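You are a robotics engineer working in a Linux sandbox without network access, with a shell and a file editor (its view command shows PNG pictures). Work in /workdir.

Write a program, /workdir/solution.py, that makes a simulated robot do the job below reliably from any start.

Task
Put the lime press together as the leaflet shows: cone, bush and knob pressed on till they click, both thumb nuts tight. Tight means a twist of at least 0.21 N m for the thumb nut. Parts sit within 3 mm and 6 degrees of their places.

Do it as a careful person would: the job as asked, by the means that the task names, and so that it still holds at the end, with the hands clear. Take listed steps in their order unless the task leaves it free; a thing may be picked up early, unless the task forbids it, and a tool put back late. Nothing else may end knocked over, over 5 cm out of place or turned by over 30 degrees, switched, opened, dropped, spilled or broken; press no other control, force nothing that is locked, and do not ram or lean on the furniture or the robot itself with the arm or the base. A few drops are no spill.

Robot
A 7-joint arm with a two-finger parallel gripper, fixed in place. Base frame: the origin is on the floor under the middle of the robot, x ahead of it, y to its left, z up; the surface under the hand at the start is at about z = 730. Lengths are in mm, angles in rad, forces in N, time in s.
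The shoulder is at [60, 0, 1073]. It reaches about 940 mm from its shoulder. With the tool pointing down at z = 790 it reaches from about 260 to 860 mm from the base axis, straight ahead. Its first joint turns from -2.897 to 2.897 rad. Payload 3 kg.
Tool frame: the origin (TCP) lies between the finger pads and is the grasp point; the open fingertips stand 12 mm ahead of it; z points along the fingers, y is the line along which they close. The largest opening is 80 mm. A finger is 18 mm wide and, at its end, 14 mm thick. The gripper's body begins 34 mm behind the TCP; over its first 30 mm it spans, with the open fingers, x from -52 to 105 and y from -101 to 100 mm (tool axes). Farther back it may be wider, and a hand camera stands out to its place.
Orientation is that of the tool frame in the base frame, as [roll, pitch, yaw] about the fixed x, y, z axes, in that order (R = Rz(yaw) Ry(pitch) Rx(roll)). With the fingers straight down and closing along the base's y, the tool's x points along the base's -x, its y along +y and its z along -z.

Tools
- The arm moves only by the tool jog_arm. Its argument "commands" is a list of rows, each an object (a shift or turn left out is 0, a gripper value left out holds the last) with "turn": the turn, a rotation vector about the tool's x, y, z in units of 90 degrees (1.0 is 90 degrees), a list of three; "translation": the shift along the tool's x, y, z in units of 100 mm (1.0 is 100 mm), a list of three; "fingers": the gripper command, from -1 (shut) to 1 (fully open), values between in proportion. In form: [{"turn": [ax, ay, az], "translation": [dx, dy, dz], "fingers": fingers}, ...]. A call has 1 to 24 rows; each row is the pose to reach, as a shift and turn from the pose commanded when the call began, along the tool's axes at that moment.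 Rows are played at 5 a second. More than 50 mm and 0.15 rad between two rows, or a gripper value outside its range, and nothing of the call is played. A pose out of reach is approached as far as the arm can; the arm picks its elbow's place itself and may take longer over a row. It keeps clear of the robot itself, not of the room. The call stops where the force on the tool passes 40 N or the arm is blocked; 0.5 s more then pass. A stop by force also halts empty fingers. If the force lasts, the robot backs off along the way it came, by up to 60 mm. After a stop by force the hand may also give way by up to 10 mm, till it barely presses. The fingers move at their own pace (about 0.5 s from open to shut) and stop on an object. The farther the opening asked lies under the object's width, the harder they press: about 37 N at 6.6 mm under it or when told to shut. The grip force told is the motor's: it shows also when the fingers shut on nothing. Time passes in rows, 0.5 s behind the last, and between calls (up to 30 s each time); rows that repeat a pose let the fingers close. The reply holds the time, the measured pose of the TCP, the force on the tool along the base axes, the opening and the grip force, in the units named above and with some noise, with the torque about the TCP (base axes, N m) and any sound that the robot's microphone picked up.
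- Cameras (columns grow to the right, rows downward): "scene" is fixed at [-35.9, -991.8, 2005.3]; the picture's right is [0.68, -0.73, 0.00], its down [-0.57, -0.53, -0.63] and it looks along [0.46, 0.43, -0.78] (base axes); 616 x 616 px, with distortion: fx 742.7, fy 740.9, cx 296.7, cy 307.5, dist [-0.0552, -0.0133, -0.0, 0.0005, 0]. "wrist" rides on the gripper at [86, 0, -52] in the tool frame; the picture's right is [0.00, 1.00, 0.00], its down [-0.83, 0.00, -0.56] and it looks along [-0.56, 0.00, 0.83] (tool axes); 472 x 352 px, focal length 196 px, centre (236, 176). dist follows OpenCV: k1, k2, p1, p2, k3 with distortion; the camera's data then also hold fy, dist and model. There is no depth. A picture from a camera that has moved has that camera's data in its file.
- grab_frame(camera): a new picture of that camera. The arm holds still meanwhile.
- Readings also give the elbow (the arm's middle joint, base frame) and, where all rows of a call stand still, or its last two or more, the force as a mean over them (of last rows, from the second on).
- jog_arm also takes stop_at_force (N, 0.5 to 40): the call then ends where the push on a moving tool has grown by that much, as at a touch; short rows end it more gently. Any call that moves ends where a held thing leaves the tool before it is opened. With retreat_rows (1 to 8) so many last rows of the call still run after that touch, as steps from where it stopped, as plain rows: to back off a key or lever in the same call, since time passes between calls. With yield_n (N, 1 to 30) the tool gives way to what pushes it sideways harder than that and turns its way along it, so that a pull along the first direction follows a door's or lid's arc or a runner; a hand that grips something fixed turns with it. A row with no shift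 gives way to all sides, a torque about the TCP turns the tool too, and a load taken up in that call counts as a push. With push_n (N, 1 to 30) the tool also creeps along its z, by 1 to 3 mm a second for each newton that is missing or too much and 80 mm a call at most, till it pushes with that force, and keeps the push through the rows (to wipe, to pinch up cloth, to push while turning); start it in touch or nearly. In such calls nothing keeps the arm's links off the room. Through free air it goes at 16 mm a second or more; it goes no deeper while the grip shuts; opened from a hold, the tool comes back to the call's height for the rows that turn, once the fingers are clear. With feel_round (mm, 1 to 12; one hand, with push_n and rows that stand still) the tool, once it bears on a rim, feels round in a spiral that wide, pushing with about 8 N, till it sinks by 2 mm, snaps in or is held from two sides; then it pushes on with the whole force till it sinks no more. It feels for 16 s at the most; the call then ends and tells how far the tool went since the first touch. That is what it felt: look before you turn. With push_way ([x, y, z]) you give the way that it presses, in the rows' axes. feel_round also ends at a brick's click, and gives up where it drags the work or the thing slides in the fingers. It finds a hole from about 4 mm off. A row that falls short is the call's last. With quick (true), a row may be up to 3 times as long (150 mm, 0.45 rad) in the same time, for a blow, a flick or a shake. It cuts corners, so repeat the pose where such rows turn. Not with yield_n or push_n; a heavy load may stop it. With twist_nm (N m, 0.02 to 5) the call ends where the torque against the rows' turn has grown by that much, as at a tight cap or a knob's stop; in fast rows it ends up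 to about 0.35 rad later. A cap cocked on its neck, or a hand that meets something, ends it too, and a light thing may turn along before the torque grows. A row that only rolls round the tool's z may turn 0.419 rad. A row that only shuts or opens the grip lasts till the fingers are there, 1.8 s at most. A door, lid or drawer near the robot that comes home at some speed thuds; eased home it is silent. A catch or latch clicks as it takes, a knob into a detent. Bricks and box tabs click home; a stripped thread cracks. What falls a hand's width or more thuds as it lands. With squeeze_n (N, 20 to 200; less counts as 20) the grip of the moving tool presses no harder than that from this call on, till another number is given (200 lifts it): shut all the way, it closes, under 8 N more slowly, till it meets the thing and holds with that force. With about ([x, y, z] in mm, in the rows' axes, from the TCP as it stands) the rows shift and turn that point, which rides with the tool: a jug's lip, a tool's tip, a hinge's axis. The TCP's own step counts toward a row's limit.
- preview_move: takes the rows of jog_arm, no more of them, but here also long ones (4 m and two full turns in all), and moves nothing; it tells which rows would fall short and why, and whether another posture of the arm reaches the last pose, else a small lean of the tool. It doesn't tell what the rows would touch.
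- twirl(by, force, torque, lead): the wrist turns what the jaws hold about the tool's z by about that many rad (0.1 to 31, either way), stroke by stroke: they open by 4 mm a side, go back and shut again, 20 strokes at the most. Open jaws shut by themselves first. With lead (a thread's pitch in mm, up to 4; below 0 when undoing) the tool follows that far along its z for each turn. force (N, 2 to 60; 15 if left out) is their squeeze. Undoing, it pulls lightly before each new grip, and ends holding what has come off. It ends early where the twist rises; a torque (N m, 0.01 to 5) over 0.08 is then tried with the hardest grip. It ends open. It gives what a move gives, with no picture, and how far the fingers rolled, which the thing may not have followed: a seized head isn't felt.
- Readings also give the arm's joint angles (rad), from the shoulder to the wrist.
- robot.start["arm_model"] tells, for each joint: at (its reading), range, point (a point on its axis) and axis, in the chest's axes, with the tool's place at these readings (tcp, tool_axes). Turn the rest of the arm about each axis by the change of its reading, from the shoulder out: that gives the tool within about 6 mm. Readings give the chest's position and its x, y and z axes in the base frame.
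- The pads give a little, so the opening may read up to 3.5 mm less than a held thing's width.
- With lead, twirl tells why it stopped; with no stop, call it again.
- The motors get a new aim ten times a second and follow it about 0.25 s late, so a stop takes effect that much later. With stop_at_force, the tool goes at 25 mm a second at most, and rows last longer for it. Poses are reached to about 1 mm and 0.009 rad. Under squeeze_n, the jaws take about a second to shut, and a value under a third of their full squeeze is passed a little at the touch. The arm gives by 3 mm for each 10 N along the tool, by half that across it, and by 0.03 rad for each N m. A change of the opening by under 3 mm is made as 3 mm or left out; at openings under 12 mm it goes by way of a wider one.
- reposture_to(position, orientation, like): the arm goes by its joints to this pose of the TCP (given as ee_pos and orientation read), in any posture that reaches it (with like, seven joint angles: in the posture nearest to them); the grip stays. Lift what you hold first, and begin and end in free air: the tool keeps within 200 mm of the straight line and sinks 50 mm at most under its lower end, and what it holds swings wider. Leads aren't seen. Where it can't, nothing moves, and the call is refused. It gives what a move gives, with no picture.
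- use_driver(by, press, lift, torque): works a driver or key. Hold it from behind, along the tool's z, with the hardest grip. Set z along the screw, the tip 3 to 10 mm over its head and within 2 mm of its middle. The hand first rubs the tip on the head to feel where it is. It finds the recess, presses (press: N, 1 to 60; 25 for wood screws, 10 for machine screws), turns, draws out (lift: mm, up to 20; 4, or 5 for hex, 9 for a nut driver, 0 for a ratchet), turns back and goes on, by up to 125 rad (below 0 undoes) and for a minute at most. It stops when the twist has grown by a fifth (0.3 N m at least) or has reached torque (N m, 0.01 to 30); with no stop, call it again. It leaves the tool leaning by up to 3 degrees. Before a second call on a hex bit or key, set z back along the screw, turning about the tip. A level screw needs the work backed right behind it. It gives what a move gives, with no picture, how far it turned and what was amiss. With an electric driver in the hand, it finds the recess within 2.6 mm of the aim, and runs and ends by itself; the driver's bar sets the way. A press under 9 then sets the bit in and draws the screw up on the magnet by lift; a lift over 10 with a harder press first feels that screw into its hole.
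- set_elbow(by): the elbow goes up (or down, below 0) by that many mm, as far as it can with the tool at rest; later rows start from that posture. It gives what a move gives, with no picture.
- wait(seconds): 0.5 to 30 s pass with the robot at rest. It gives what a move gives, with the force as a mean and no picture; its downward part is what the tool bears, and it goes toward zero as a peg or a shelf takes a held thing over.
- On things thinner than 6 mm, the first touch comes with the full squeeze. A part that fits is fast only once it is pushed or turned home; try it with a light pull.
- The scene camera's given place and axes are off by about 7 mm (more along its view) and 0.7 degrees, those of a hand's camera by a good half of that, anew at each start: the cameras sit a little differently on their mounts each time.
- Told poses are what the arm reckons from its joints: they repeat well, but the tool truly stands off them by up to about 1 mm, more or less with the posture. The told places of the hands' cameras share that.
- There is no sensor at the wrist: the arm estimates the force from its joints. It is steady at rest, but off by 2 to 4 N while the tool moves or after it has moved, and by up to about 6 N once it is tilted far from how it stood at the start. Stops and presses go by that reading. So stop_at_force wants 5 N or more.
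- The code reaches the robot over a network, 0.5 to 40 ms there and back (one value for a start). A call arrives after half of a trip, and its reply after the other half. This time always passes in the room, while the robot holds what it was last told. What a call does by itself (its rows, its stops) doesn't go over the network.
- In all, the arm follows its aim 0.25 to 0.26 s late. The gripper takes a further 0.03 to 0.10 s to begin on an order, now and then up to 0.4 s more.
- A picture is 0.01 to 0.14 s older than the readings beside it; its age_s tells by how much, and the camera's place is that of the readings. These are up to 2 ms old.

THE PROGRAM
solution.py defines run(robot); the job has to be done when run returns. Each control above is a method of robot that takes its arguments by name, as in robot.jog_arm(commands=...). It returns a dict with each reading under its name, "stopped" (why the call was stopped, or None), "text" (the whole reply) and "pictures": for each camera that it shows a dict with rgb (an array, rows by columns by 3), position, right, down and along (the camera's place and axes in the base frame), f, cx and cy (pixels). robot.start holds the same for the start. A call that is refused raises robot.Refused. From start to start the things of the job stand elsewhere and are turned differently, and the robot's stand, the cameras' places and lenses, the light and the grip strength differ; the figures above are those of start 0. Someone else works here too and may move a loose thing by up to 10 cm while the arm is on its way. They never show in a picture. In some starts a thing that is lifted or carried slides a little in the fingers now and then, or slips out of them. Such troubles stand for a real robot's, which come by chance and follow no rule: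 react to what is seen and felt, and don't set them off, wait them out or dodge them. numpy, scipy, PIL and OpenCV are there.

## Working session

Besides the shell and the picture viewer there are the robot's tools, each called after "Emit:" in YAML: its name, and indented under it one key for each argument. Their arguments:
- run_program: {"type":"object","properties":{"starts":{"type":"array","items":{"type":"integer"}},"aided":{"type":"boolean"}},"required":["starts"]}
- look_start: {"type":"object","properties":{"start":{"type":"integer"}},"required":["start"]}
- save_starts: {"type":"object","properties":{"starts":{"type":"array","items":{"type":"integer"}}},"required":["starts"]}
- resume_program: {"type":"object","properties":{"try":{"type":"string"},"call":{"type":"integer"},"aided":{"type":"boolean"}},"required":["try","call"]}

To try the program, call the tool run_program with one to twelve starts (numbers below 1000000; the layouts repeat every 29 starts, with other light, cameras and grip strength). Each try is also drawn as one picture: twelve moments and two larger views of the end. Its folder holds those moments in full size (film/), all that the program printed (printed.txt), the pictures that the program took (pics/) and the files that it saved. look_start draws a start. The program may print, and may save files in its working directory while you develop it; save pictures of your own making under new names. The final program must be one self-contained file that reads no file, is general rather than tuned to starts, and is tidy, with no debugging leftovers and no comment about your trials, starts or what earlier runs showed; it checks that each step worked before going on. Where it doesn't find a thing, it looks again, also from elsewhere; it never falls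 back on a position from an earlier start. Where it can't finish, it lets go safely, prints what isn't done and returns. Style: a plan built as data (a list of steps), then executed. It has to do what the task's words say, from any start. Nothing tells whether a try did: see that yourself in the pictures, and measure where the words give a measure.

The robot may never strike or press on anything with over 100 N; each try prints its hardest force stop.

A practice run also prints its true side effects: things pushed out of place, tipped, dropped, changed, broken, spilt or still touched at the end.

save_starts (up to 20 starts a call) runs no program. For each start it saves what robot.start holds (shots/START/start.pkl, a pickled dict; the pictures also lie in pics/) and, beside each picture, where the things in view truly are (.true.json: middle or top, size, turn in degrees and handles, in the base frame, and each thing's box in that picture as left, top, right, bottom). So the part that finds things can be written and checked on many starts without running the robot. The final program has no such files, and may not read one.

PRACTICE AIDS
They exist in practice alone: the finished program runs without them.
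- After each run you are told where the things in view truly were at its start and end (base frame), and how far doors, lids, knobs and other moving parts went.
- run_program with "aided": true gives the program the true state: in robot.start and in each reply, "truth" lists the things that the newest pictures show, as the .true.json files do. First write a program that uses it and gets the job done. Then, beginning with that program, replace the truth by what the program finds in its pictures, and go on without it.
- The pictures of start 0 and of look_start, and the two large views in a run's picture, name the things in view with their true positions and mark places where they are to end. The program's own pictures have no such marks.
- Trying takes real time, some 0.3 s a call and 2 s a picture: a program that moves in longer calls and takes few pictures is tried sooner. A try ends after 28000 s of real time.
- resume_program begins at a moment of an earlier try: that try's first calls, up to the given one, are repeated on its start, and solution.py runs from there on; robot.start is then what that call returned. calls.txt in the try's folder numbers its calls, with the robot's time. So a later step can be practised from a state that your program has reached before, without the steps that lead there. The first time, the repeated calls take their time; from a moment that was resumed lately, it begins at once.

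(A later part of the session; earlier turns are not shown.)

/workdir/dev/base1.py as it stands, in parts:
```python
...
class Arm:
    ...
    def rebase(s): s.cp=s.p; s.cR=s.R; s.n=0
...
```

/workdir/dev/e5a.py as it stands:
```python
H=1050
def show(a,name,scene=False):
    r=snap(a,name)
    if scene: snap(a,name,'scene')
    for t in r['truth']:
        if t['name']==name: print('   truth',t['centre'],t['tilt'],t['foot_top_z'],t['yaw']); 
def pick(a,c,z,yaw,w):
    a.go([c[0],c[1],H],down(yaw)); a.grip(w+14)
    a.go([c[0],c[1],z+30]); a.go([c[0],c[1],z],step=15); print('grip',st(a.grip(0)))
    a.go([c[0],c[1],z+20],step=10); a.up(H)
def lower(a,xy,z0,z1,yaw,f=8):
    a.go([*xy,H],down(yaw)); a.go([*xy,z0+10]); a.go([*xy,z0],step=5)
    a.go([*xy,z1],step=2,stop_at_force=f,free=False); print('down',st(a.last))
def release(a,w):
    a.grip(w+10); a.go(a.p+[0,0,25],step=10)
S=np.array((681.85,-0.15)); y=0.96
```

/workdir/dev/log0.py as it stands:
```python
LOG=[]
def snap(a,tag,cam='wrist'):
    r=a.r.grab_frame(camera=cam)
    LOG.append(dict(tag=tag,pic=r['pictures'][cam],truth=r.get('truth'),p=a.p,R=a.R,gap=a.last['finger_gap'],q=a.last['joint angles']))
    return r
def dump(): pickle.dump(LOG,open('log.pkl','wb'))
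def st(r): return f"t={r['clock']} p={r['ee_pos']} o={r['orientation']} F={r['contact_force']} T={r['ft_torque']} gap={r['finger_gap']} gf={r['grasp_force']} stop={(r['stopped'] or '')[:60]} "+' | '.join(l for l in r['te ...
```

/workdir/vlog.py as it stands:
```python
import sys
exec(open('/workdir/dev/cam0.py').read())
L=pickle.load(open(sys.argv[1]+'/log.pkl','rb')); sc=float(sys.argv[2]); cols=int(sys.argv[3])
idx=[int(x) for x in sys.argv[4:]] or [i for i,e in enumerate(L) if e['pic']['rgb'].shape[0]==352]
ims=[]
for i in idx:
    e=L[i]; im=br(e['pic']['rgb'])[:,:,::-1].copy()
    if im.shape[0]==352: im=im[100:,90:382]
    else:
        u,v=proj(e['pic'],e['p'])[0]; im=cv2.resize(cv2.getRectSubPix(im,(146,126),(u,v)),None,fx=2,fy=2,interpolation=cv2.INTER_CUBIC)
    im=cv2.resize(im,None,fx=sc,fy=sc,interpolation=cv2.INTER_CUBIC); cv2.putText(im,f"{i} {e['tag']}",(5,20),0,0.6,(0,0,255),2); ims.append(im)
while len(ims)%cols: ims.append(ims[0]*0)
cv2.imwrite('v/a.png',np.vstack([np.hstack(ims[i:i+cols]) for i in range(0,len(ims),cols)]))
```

```bash
cd /workdir; head -c 700 runs/010*/printed.txt; tail -2 runs/010*/calls.txt; python3 vlog.py runs/010_start13 1.3 5
```

```text
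!! t=99.6 p=[723.5, -197.9, 760.0] o=[3.14, -0.002, 2.58] F=[-1.7, 1.1, 1.8] T=[-0.21, -0.18, -0.12] gap=45.6 gf=0.1 stop=stopped in row 2: the arm was blocked (forearm on something  the forearm leant on something, up to 11 N | stops so far: 1
grip t=101.0 p=[723.4, -197.8, 760.0] o=[3.14, -0.002, 2.58] F=[-1.9, 1.9, 1.5] T=[-0.16, -0.04, -0.22] gap=31.6 gf=36.8 stop= stops so far: 1
t=112.8 p=[682.0, 0.3, 936.3] o=[-3.141, -0.002, -1.578] F=[-2.0, 0.2, 0.4] T=[-0.07, -0.1, -0.08] gap=31.6 gf=37.1 stop= stops so far: 1
t=115.5 p=[681.5, -0.1, 915.5] o=[-3.141, -0.002, -1.578] F=[-0.1, 0.7, 0.1] T=[-0.17, 0.0, -0.06] gap=31.6 gf=36.5 stop= stops so far: 1
   truth [682.0, -1.0, 903.0] 0 [897.133 165.9 s jog_arm
134 165.9 s grab_frame
```

View /workdir/v/a.png

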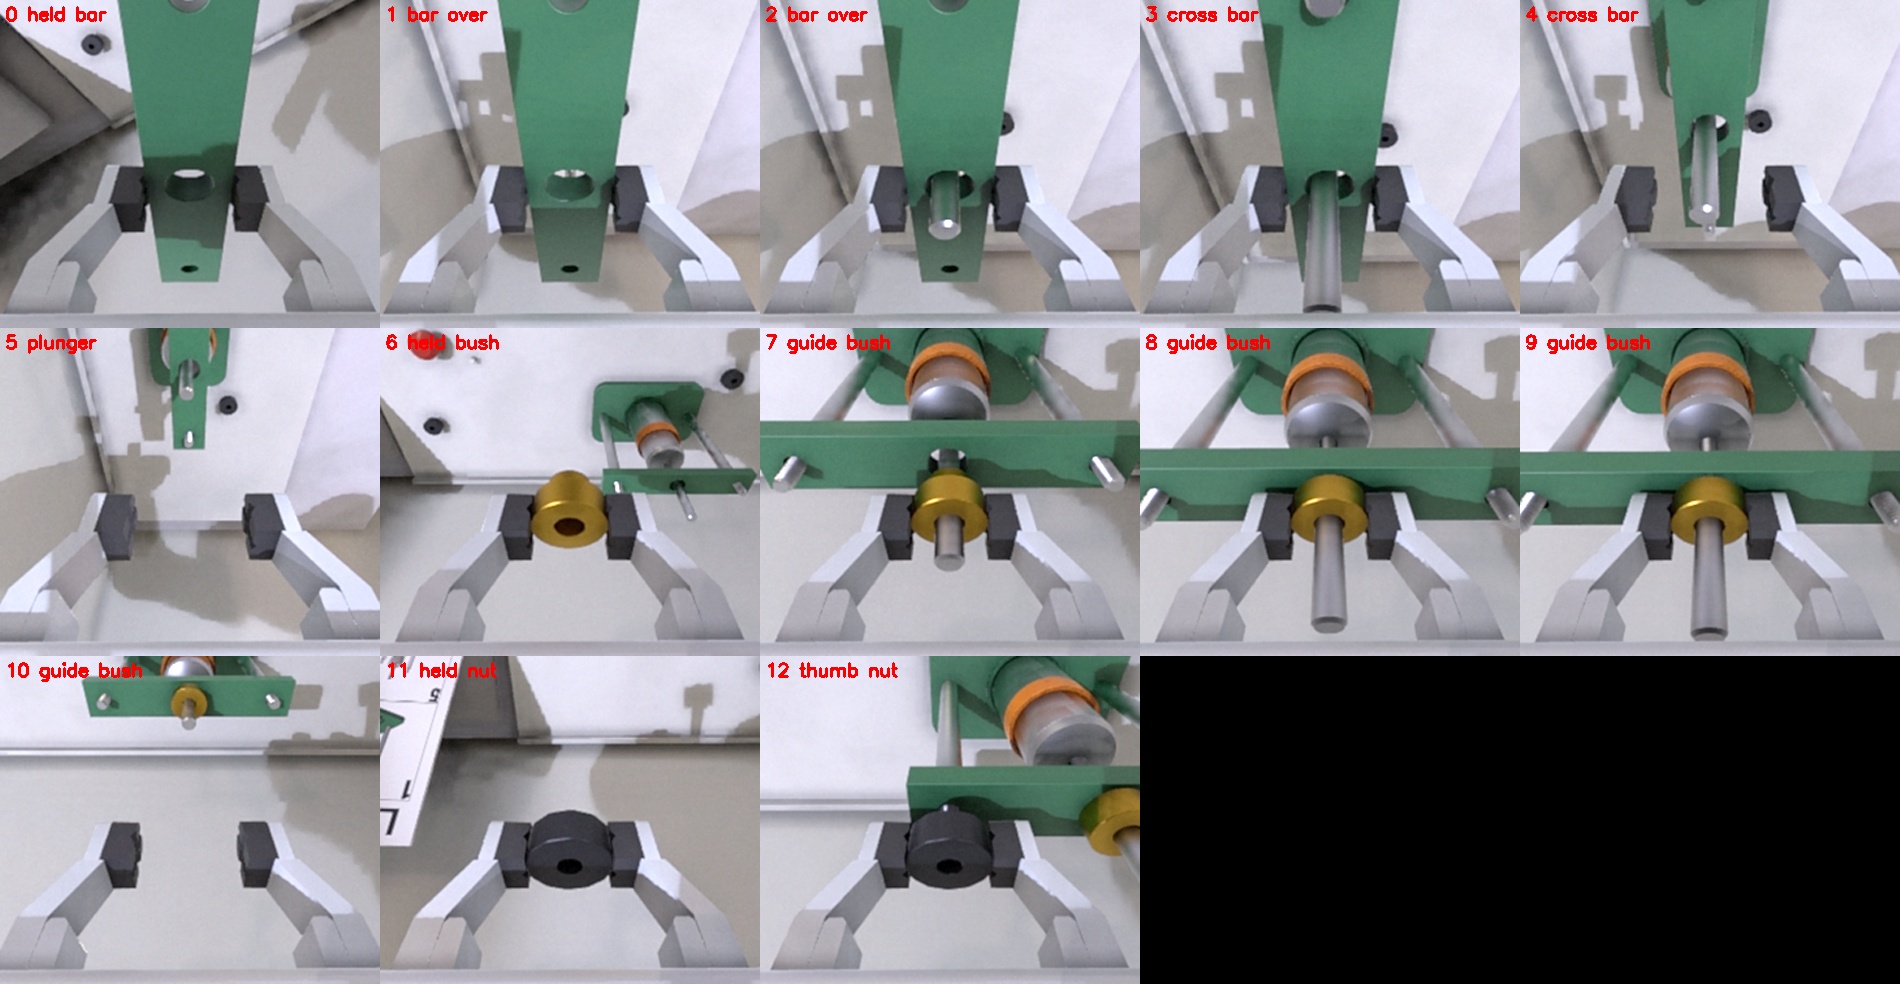

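```bash
cd /workdir
cat > dev/e7.py <<'E'
def run(robot):
    a=Arm(robot)
    for i in range(4):
        a.last=robot.twirl(by=12,force=15,torque=0.28,lead=1.25); a.rebase(); print(st(a.last),a.last['stopped'],a.last['joint angles']); show(a,'thumb nut')
        if a.last['stopped']: break
    print(a.last.keys())
    dump()
E
cat dev/base1.py dev/log0.py dev/e5a.py dev/e7.py > solution.py
```

```text
(no output)
```

Emit:
resume_program:
  try: "runs/010_start13"
  call: 134
  aided: true

```text
start 13: the program ran to its end; ended at 329 s after 8 calls; force stops 0; side effects: none; picture: runs/011_start13/film.png
truly, at the start (base frame, mm): steel juice cup middle [698.0, 226.0, 772.0], turned 148.0 degrees; pip sieve middle [488.0, 30.0, 754.0], turned -144.0 degrees; plunger middle [682.0, 360.0, 804.0], turned 157.0 degrees; cross bar middle [723.0, -197.0, 748.0], turned -32.0 degrees; ribbed cone middle [615.0, 254.0, 760.0], turned -25.0 degrees; guide bush middle [544.0, -124.0, 752.0], turned 105.0 degrees; thumb nut middle [620.0, 119.0, 750.0], turned -54.0 degrees; thumb nut middle [704.0, -348.0, 750.0], turned -168.0 degrees; push knob middle [567.0, -315.0, 757.0], turned -115.0 degrees; press stand middle [682.0, 0.0, 829.0], turned -90.0 degrees; white board middle [662.0, 0.0, 742.0], turned -90.0 degrees
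truly, at the end (base frame, mm): steel juice cup middle [682.0, -1.0, 786.0], turned 148.0 degrees; pip sieve middle [682.0, -1.0, 820.0], turned -144.0 degrees; plunger middle [682.0, 0.0, 884.0], turned 157.0 degrees; cross bar middle [682.0, 0.0, 898.0], turned 89.0 degrees; guide bush middle [682.0, 0.0, 905.0], turned 104.0 degrees; thumb nut middle [620.0, 119.0, 750.0], turned -54.0 degrees; thumb nut middle [681.0, -69.0, 912.0], turned 174.0 degrees; push knob middle [567.0, -315.0, 757.0], turned -115.0 degrees; press stand middle [681.0, -1.0, 829.0], turned -90.0 degrees; white board middle [662.0, 0.0, 742.0], turned -90.0 degrees
t=216.4 p=[681.1, -68.7, 921.9] o=[-3.136, 0.007, -2.582] F=[0.5, 1.7, 2.9] T=[-0.43, 0.04, -0.12] gap=44.5 gf=0.0 stop= stops so far: 1 | fingers rolled: 12.008 | strokes: 6 None [0.01, 0.403, -0.129, 1.927, 0.072, 0.806, -0.717]
   truth [620.0, 119.0, 750.0] 0 [742.0, 759.0] -54.0
   truth [682.0, -68.0, 918.0] 0 [909.0, 926.0] -132.0
t=256.9 p=[681.2, -68.7, 919.1] o=[3.135, 0.0, 1.127] F=[0.8, 1.4, 0.4] T=[-0.34, -0.04, -0.25] gap=44.5 gf=0.0 stop= stops so far: 1 | fingers rolled: 12.008 | strokes: 5 None [0.302, 0.445, -0.442, 1.92, 0.25, 0.822, 1.742]
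   truth [620.0, 119.0, 750.0] 0 [742.0, 759.0] -54.0
   truth [681.0, -68.0, 915.0] 0 [907.0, 924.0] -100.0
t=305.5 p=[680.9, -68.5, 916.7] o=[3.14, 0.009, 1.69] F=[-0.8, 2.5, -0.3] T=[-0.52, -0.11, -0.12] gap=44.9 gf=0.1 stop= stops so far: 1 | fingers rolled: 12.008 | strokes: 5 None [0.162, 0.428, -0.288, 1.923, 0.152, 0.81, 1.246]
   truth [620.0, 119.0, 750.0] 0 [742.0, 759.0] -54.0
   truth [681.0, -68.0, 913.0] 0 [904.0, 921.0] -68.0
t=328.8 p=[681.2, -68.6, 916.9] o=[3.141, -0.005, -2.452] F=[0.9, -0.5, -0.5] T=[-0.06, 0.15, 0.01] gap=44.5 gf=0.1 stop=the twist at the wrist rose to the torque asked for stops so far: 1 | fingers rolled: 1.815 | strokes: 3 | stopped: the twist at the wrist rose to the torque asked for the twist at the wrist rose to the torque asked for [-0.166, 0.414, 0.059, 1.918, -0.038, 0.813, -0.775]
   truth [620.0, 119.0, 750.0] 0 [742.0, 759.0] -54.0
   truth [681.0, -69.0, 912.0] 0 [904.0, 921.0] 174.0
dict_keys(['stopped', 'text', 'clock', 'ee_pos', 'orientation', 'contact_force', 'mean force', 'ft_torque', 'finger_gap', 'grasp_force', 'joint angles', 'elbow', 'chest position', 'chest axes', 'stops so far', 'fingers rolled', 'strokes', 'truth', 'pictures'])
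```

```bash
cd /workdir && ls -la . dev v runs | head -120
```

```text
.:
total 60
drwxr-xr-x  8 agent agent 4096 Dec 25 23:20 .
drwxr-xr-x 22 root  root  4096 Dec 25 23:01 ..
-rw-r--r--  1 agent agent  334 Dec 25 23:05 crop.py
drwxr-xr-x  2 agent agent 4096 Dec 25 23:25 dev
-rw-r--r--  1 agent agent  719 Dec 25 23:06 mont.py
drwxr-xr-x  2 agent agent 4096 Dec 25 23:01 pics
drwxr-xr-x 11 agent agent 4096 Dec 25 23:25 runs
-rw-r--r--  1 agent agent  607 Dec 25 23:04 sheet.py
drwxr-xr-x 31 agent agent 4096 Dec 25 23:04 shots
-rw-r--r--  1 agent agent 3529 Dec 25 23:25 solution.py
drwxr-xr-x  3 agent agent 4096 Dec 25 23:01 start0
-rw-r--r--  1 agent agent  782 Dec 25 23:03 tab.py
drwxr-xr-x  2 agent agent 4096 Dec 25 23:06 v
-rw-r--r--  1 agent agent  790 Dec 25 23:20 vlog.py

dev:
total 64
drwxr-xr-x 2 agent agent 4096 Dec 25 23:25 .
drwxr-xr-x 8 agent agent 4096 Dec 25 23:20 ..
-rw-r--r-- 1 agent agent 1209 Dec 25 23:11 base0.py
-rw-r--r-- 1 agent agent 1782 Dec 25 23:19 base1.py
-rw-r--r-- 1 agent agent 1340 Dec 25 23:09 cam0.py
-rw-r--r-- 1 agent agent 1070 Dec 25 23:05 e1.py
-rw-r--r-- 1 agent agent  844 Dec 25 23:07 e2.py
-rw-r--r-- 1 agent agent 1984 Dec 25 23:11 e3.py
-rw-r--r-- 1 agent agent 1351 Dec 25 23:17 e4.py
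-rw-r--r-- 1 agent agent  773 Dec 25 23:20 e5.py
-rw-r--r-- 1 agent agent  689 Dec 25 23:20 e5a.py
-rw-r--r-- 1 agent agent 1034 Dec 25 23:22 e6.py
-rw-r--r-- 1 agent agent  286 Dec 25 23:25 e7.py
-rw-r--r-- 1 agent agent 6146 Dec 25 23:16 fit0.py
-rw-r--r-- 1 agent agent  772 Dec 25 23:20 log0.py

runs:
total 44
drwxr-xr-x 11 agent agent 4096 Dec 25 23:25 .
drwxr-xr-x  8 agent agent 4096 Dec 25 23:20 ..
drwxr-xr-x  3 agent agent 4096 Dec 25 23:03 002_start1
drwxr-xr-x  4 agent agent 4096 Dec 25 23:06 004_start13
drwxr-xr-x  4 agent agent 4096 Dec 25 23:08 005_start12
drwxr-xr-x  4 agent agent 4096 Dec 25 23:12 006_start13
drwxr-xr-x  4 agent agent 4096 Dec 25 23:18 007_start13
drwxr-xr-x  4 agent agent 4096 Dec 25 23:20 008_start13
drwxr-xr-x  4 agent agent 4096 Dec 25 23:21 009_start13
drwxr-xr-x  4 agent agent 4096 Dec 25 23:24 010_start13
drwxr-xr-x  4 agent agent 4096 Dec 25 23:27 011_start13

v:
total 21564
drwxr-xr-x 2 agent agent    4096 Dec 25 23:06 .
drwxr-xr-x 8 agent agent    4096 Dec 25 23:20 ..
-rw-r--r-- 1 agent agent 2112482 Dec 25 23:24 a.png
-rw-r--r-- 1 agent agent  764756 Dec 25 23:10 b.png
-rw-r--r-- 1 agent agent 1869366 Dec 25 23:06 c.png
-rw-r--r-- 1 agent agent 3803137 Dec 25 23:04 sheet0.png
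-rw-r--r-- 1 agent agent 3619940 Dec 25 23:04 sheet1.png
-rw-r--r-- 1 agent agent 3546484 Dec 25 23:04 sheet2.png
-rw-r--r-- 1 agent agent 3494736 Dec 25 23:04 sheet3.png
-rw-r--r-- 1 agent agent 2850327 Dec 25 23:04 sheet4.png
```

```bash
cd /workdir && for f in dev/base1.py dev/log0.py dev/e5a.py dev/e7.py dev/cam0.py dev/fit0.py; do echo "#### $f"; cat $f; done
```

```text
#### dev/base1.py
import numpy as np, cv2, json, pickle
from scipy.spatial.transform import Rotation as Rot
np.set_printoptions(precision=2,suppress=True,linewidth=170)
def Rz(a): return Rot.from_euler('z',a).as_matrix()
DOWN=np.diag([-1.,1.,-1.]); Z=np.array([0,0,1.])
def down(yaw=0., lean=0.): return Rz(yaw)@DOWN@Rot.from_euler('y',-lean).as_matrix()
class Arm:
    def __init__(s,robot):
        s.r=robot; s.last=robot.start; s.cp=s.p; s.cR=s.R; s.n=1
    @property
    def p(s): return np.array(s.last['ee_pos'],float)
    @property
    def R(s): return Rot.from_euler('xyz',s.last['orientation']).as_matrix()
    def rebase(s): s.cp=s.p; s.cR=s.R; s.n=0
    def go(s,p,R=None,step=45.,free=True,**kw):
        R=s.cR if R is None else R; p=np.array(p,float)
        d=s.cR.T@(p-s.cp); w=Rot.from_matrix(s.cR.T@R).as_rotvec()
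        n=max(1,int(np.ceil(max(np.linalg.norm(d)/step,np.linalg.norm(w)/0.14))))
        if n>24:
            s.go(s.cp+(p-s.cp)/2,s.cR@Rot.from_rotvec(w/2).as_matrix(),step,**kw); return s.go(p,R,step,**kw)
        s.last=s.r.jog_arm(commands=[dict(translation=list(d*(i+1)/n/100),turn=list(w*(i+1)/n/(np.pi/2))) for i in range(n)],**kw)
        if s.last['stopped']:
            s.rebase()
            if 'stop_at_force' not in kw: print('!!',st(s.last))
        else:
            s.cp,s.cR=p,R
            if free:
                s.n+=1; k=1/min(s.n,6); s.cp=s.cp+k*(s.p-s.cp); s.cR=Rot.from_rotvec(k*Rot.from_matrix(s.R@s.cR.T).as_rotvec()).as_matrix()@s.cR
        return s.last
    def grip(s,gap,**kw):
        s.last=s.r.jog_arm(commands=[dict(fingers=float(np.clip(gap/40-1,-1,1)))],**kw); return s.last
    def call(s,n=1,**kw):
        s.last=s.r.jog_arm(commands=[{}]*n,**kw); s.rebase(); return s.last
    def up(s,z): return s.go([s.cp[0],s.cp[1],z])
#### dev/log0.py
LOG=[]
def snap(a,tag,cam='wrist'):
    r=a.r.grab_frame(camera=cam)
    LOG.append(dict(tag=tag,pic=r['pictures'][cam],truth=r.get('truth'),p=a.p,R=a.R,gap=a.last['finger_gap'],q=a.last['joint angles']))
    return r
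def dump(): pickle.dump(LOG,open('log.pkl','wb'))
def st(r): return f"t={r['clock']} p={r['ee_pos']} o={r['orientation']} F={r['contact_force']} T={r['ft_torque']} gap={r['finger_gap']} gf={r['grasp_force']} stop={(r['stopped'] or '')[:60]} "+' | '.join(l for l in r['text'].split('\n') if l!=r['stopped'] and not l.startswith('mean force') and l.split(':')[0] not in ('clock','ee_pos','orientation','contact_force','ft_torque','finger_gap','grasp_force','joint angles','elbow','chest position','chest axes',"joints allow a turn about the tool's z of"))
#### dev/e5a.py
H=1050
def show(a,name,scene=False):
    r=snap(a,name)
    if scene: snap(a,name,'scene')
    for t in r['truth']:
        if t['name']==name: print('   truth',t['centre'],t['tilt'],t['foot_top_z'],t['yaw']); 
def pick(a,c,z,yaw,w):
    a.go([c[0],c[1],H],down(yaw)); a.grip(w+14)
    a.go([c[0],c[1],z+30]); a.go([c[0],c[1],z],step=15); print('grip',st(a.grip(0)))
    a.go([c[0],c[1],z+20],step=10); a.up(H)
def lower(a,xy,z0,z1,yaw,f=8):
    a.go([*xy,H],down(yaw)); a.go([*xy,z0+10]); a.go([*xy,z0],step=5)
    a.go([*xy,z1],step=2,stop_at_force=f,free=False); print('down',st(a.last))
def release(a,w):
    a.grip(w+10); a.go(a.p+[0,0,25],step=10)
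S=np.array((681.85,-0.15)); y=0.96
#### dev/e7.py
def run(robot):
    a=Arm(robot)
    for i in range(4):
        a.last=robot.twirl(by=12,force=15,torque=0.28,lead=1.25); a.rebase(); print(st(a.last),a.last['stopped'],a.last['joint angles']); show(a,'thumb nut')
        if a.last['stopped']: break
    print(a.last.keys())
    dump()
#### dev/cam0.py
import numpy as np, cv2, json, pickle
def loadpic(f):
    d=json.load(open(f[:-4]+'.json')); d={k:(np.array(v) if isinstance(v,list) else v) for k,v in d.items()}
    d['rgb']=cv2.imread(f)[:,:,::-1].copy(); return d
def axes(c): return np.array([c['right'],c['down'],c['along']])
def proj(c,P):
    q=(np.atleast_2d(P)-c['position'])@axes(c).T
    x,y=q[:,0]/q[:,2],q[:,1]/q[:,2]
    if 'dist' in c:
        k1,k2,p1,p2,k3=c['dist']; r2=x*x+y*y; s=1+k1*r2+k2*r2*r2+k3*r2**3
        x,y=x*s+2*p1*x*y+p2*(r2+2*x*x),y*s+p1*(r2+2*y*y)+2*p2*x*y
    return np.c_[c['f']*x+c['cx'],c.get('fy',c['f'])*y+c['cy']]
def ray(c,uv):
    K=np.array([[c['f'],0,c['cx']],[0,c.get('fy',c['f']),c['cy']],[0,0,1]])
    n=cv2.undistortPoints(np.array(uv,float).reshape(-1,1,2),K,np.array(c.get('dist',np.zeros(5)),float)).reshape(-1,2)
    d=np.c_[n,np.ones(len(n))]@axes(c); return d/np.linalg.norm(d,axis=1)[:,None]
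def onz(c,uv,z):
    d=ray(c,uv); return c['position']+d*((z-c['position'][2])/d[:,2])[:,None]
def tri(rays):
    A=np.zeros((3,3));b=np.zeros(3)
    for o,d in rays:
        M=np.eye(3)-np.outer(d,d);A+=M;b+=M@o
    x=np.linalg.solve(A,b); return x,[round(float(np.linalg.norm(np.cross(x-o,d))),1) for o,d in rays]
def br(im):
    im=im.astype(np.float32); g=np.percentile(im,99.0)
    return np.clip((im/g)**0.8*255,0,255).astype(np.uint8)
#### dev/fit0.py
import numpy as np, cv2, pickle
from scipy.spatial.transform import Rotation as Rot
from scipy.optimize import least_squares
def rv(w): return Rot.from_rotvec(w).as_matrix()
def ring(r,z,x=0,y=0,n=48):
    a=np.arange(n)*2*np.pi/n; return np.c_[x+r*np.cos(a),y+r*np.sin(a),np.full(n,float(z))]
def lathe(*prof,x=0,y=0): return np.vstack([ring(r,z,x,y) for r,z in prof])
def box(x,y,z): return np.array([[a,b,c] for a in x for b in y for c in z],float)
def slab(hx,hy,r,z):
    a=np.linspace(0,np.pi/2,9); out=[]
    for k,(sx,sy) in enumerate(((1,1),(-1,1),(-1,-1),(1,-1))):
        b=a+k*np.pi/2; out.append(np.c_[sx*(hx-r)+r*np.cos(b),sy*(hy-r)+r*np.sin(b),np.full(9,float(z))])
    return np.vstack(out)
class Shape:
    def __init__(s,pieces,holes=()):
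        # pieces: (points, channel)
        s.all=list(pieces)+list(holes); s.np=len(pieces)
        s.points=np.vstack([p[0] for p in s.all]); e=np.cumsum([0]+[len(p[0]) for p in s.all])
        s.idx=[np.arange(e[i],e[i+1]) for i in range(len(s.all))]
M0=(np.array([[0,1,0],[-0.8270,0,-0.5622],[-0.5622,0,0.8270]]),np.array([86.8,0,-51.5]))
def ramp(x,a,b): return np.clip((x-a)/(b-a),0,1)
def channels(rgb):
    im=rgb.astype(np.float32); lum=im.mean(2); m=lum>np.percentile(lum,50)
    w=np.median(im[m]/lum[m][:,None],axis=0); im=(im/w/np.percentile(lum,85)).astype(np.float32)
    r,g,b=im[...,0],im[...,1],im[...,2]; l=im.mean(2); mx=im.max(2)+0.05
    sat=ramp((r-b)/mx,0.25,0.5)
    return dict(green=ramp((g-r)/mx,0.05,0.3),gold=sat,orange=sat,red=ramp((r-g)/mx,0.1,0.4),dark=ramp(l,0.5,0.25),steel=None,rgb=im)
class View:
    def __init__(s,e,usecam=False):
        c=e['pic']; s.rgb=c['rgb']; s.ch=channels(s.rgb); s.f=c['f']; s.c=np.array([c['cx'],c['cy']]); s.gap=e['gap']
        s.R,s.p=e['R'],e['p']
        if usecam:
            A=np.array([c['right'],c['down'],c['along']]); s.R=Rot.from_matrix(A.T@M0[0]).as_matrix(); s.p=c['position']-s.R@M0[1]
    def project(s,P,M):
        q=((P-s.p)@s.R-M[1])@M[0].T
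        return q[:,:2]/np.maximum(q[:,2:],1)*s.f+s.c
def handmask(v,M):
    m=np.zeros(v.rgb.shape[:2],np.uint8); g=v.gap/2
    for sg in (1,-1):
        for P in (box((-10,10),(sg*(g-1),sg*(g+15)),(-10,13)),np.vstack([box((-10,10),(sg*(g+6),sg*(g+16)),(0,)),box((-11,11),(sg*g,sg*(g+28)),(-40,))])):
            cv2.fillConvexPoly(m,cv2.convexHull(v.project(P@v.R.T+v.p,M).round().astype(np.int32)),1)
    cv2.fillConvexPoly(m,cv2.convexHull(v.project(box((-20,20),(-100,100),(-34,-50))@v.R.T+v.p,M).round().astype(np.int32)),1)
    return m
def outline(sh,R,t,v,M,block=None,gap=2.0):
    W=sh.points@R.T+t; uv=v.project(W,M); H,Wd=v.rgb.shape[:2]; eye=v.p+v.R@M[1]
    hulls=[i[cv2.convexHull(uv[i].astype(np.float32),returnPoints=False)[:,0]] for i in sh.idx]
    mask=np.zeros((H,Wd),np.uint8)
    for h in hulls[:sh.np]: cv2.fillConvexPoly(mask,(uv[h]*16).round().astype(np.int32),1,shift=4)
    out=[]
    for k,h in enumerate(hulls):
        if k>=sh.np and (eye-W[h[0]])@(R@sh.all[k][2])<=0: continue
        a,b=h,np.roll(h,-1); d=uv[b]-uv[a]; l=np.linalg.norm(d,axis=1); cum=np.r_[0,np.cumsum(l)]
        s=np.arange(gap/2,cum[-1],gap); j=np.searchsorted(cum,s,side='right')-1; f=(s-cum[j])/l[j]
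        x=uv[a[j]]+d[j]*f[:,None]; n=np.c_[d[j,1],-d[j,0]]/l[j][:,None]
        ok=(x>4).all(1)&(x<[Wd-5,H-5]).all(1); o=np.clip((x+2.5*n).round().astype(int),0,[Wd-1,H-1]); xi=np.clip(x.round().astype(int),0,[Wd-1,H-1])
        if k<sh.np:
            other=np.zeros((H,Wd),np.uint8)
            for kk,hh in enumerate(hulls[:sh.np]):
                if kk!=k: cv2.fillConvexPoly(other,(uv[hh]*16).round().astype(np.int32),1,shift=4)
            ok&=other[o[:,1],o[:,0]]==0
        if block is not None: ok&=(block[o[:,1],o[:,0]]==0)&(block[xi[:,1],xi[:,0]]==0)
        if ok.any(): out.append((a[j][ok],b[j][ok],f[ok],x[ok],n[ok],sh.all[k][1]))
    return out
def search(v,x,n,ch,L):
    t=np.arange(-L-2,L+2.01,0.5); P=(x[:,None]+t[None,:,None]*n[:,None]).astype(np.float32)
    rm=lambda im,k: cv2.remap(im,P[...,0],P[...,1],k,borderMode=cv2.BORDER_REPLICATE)
    s=rm(v.ch['rgb'],cv2.INTER_CUBIC)
    g=np.sqrt(((s[:,:-2]-s[:,2:])**2).mean(2))
    a,b,c=g[:,2:-4],g[:,3:-3],g[:,4:-2]; t=t[4:-4]
    q=ramp(b,0.01,0.08)*(b>=a)*(b>=c)
    hole=ch.startswith('-')
    if ch=='hole': l=s.mean(2); q=q*ramp(l[:,7:-1]-l[:,1:-7],0,0.08)
    elif v.ch[ch] is not None:
        m=rm(v.ch[ch],cv2.INTER_LINEAR); q=q*ramp(m[:,1:-7]-m[:,7:-1],0,0.6)
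    k=np.argmax(q*b**0.3*np.exp(-0.5*(t/L)**2),1); i=np.arange(len(k))
    a,b,c=a[i,k],b[i,k],c[i,k]
    off=np.clip(0.5*(a-c)/np.minimum(a-2*b+c,-1e-6),-.5,.5)
    return t[k]+0.5*off,q[i,k]
def mount(p): return (rv(p[:3])@M0[0],M0[1]+p[3:6])
def joint(build,p0,views,Ls=(10,6,4,3,2,2),prior=None,blocks=True):
    # build(p) -> mount, list of (view index, shape, R, t)
    p=np.array(p0,float)
    for L in Ls:
        M,items=build(p); obs=[]
        for it,(vi,sh,R,t) in enumerate(items):
            v=views[vi]
            for a,b,f,x,n,ch in outline(sh,R,t,v,M,handmask(v,M) if blocks and not getattr(sh,'hand',0) else None):
                d,s=search(v,x,n,ch,L); w=s
                obs.append((it,a,b,f,x+d[:,None]*n,n,w,1))
        def res(p):
            M,items=build(p); out=[]; cache={}
            for it,a,b,f,x,n,w,bias in obs:
                vi,sh,R,t=items[it]
                if it not in cache: cache[it]=views[vi].project(sh.points@R.T+t,M)
                uv=cache[it]
                out.append(w*(((uv[a]*(1-f[:,None])+uv[b]*f[:,None]-x)*n).sum(1)-bias*BIAS(p)))
            if prior: out.append(prior(p))
            return np.concatenate(out)
        r=least_squares(res,p,loss='cauchy',f_scale=max(0.3,L/5),max_nfev=8,x_scale='jac'); p=r.x
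    return p,r.fun,obs
def draw(v,items,M,scale=3,crop=None):
    im=np.clip(v.ch['rgb'][:,:,::-1]*220,0,255).astype(np.uint8); im=cv2.resize(im,None,fx=scale,fy=scale,interpolation=cv2.INTER_CUBIC)
    for sh,R,t in items:
        for a,b,f,x,n,ch in outline(sh,R,t,v,M,None if getattr(sh,'hand',0) else handmask(v,M)):
            for q in ((x+0.5)*scale-0.5): cv2.circle(im,tuple(q.round().astype(int)),1,(255,0,255),-1)
    return im
```

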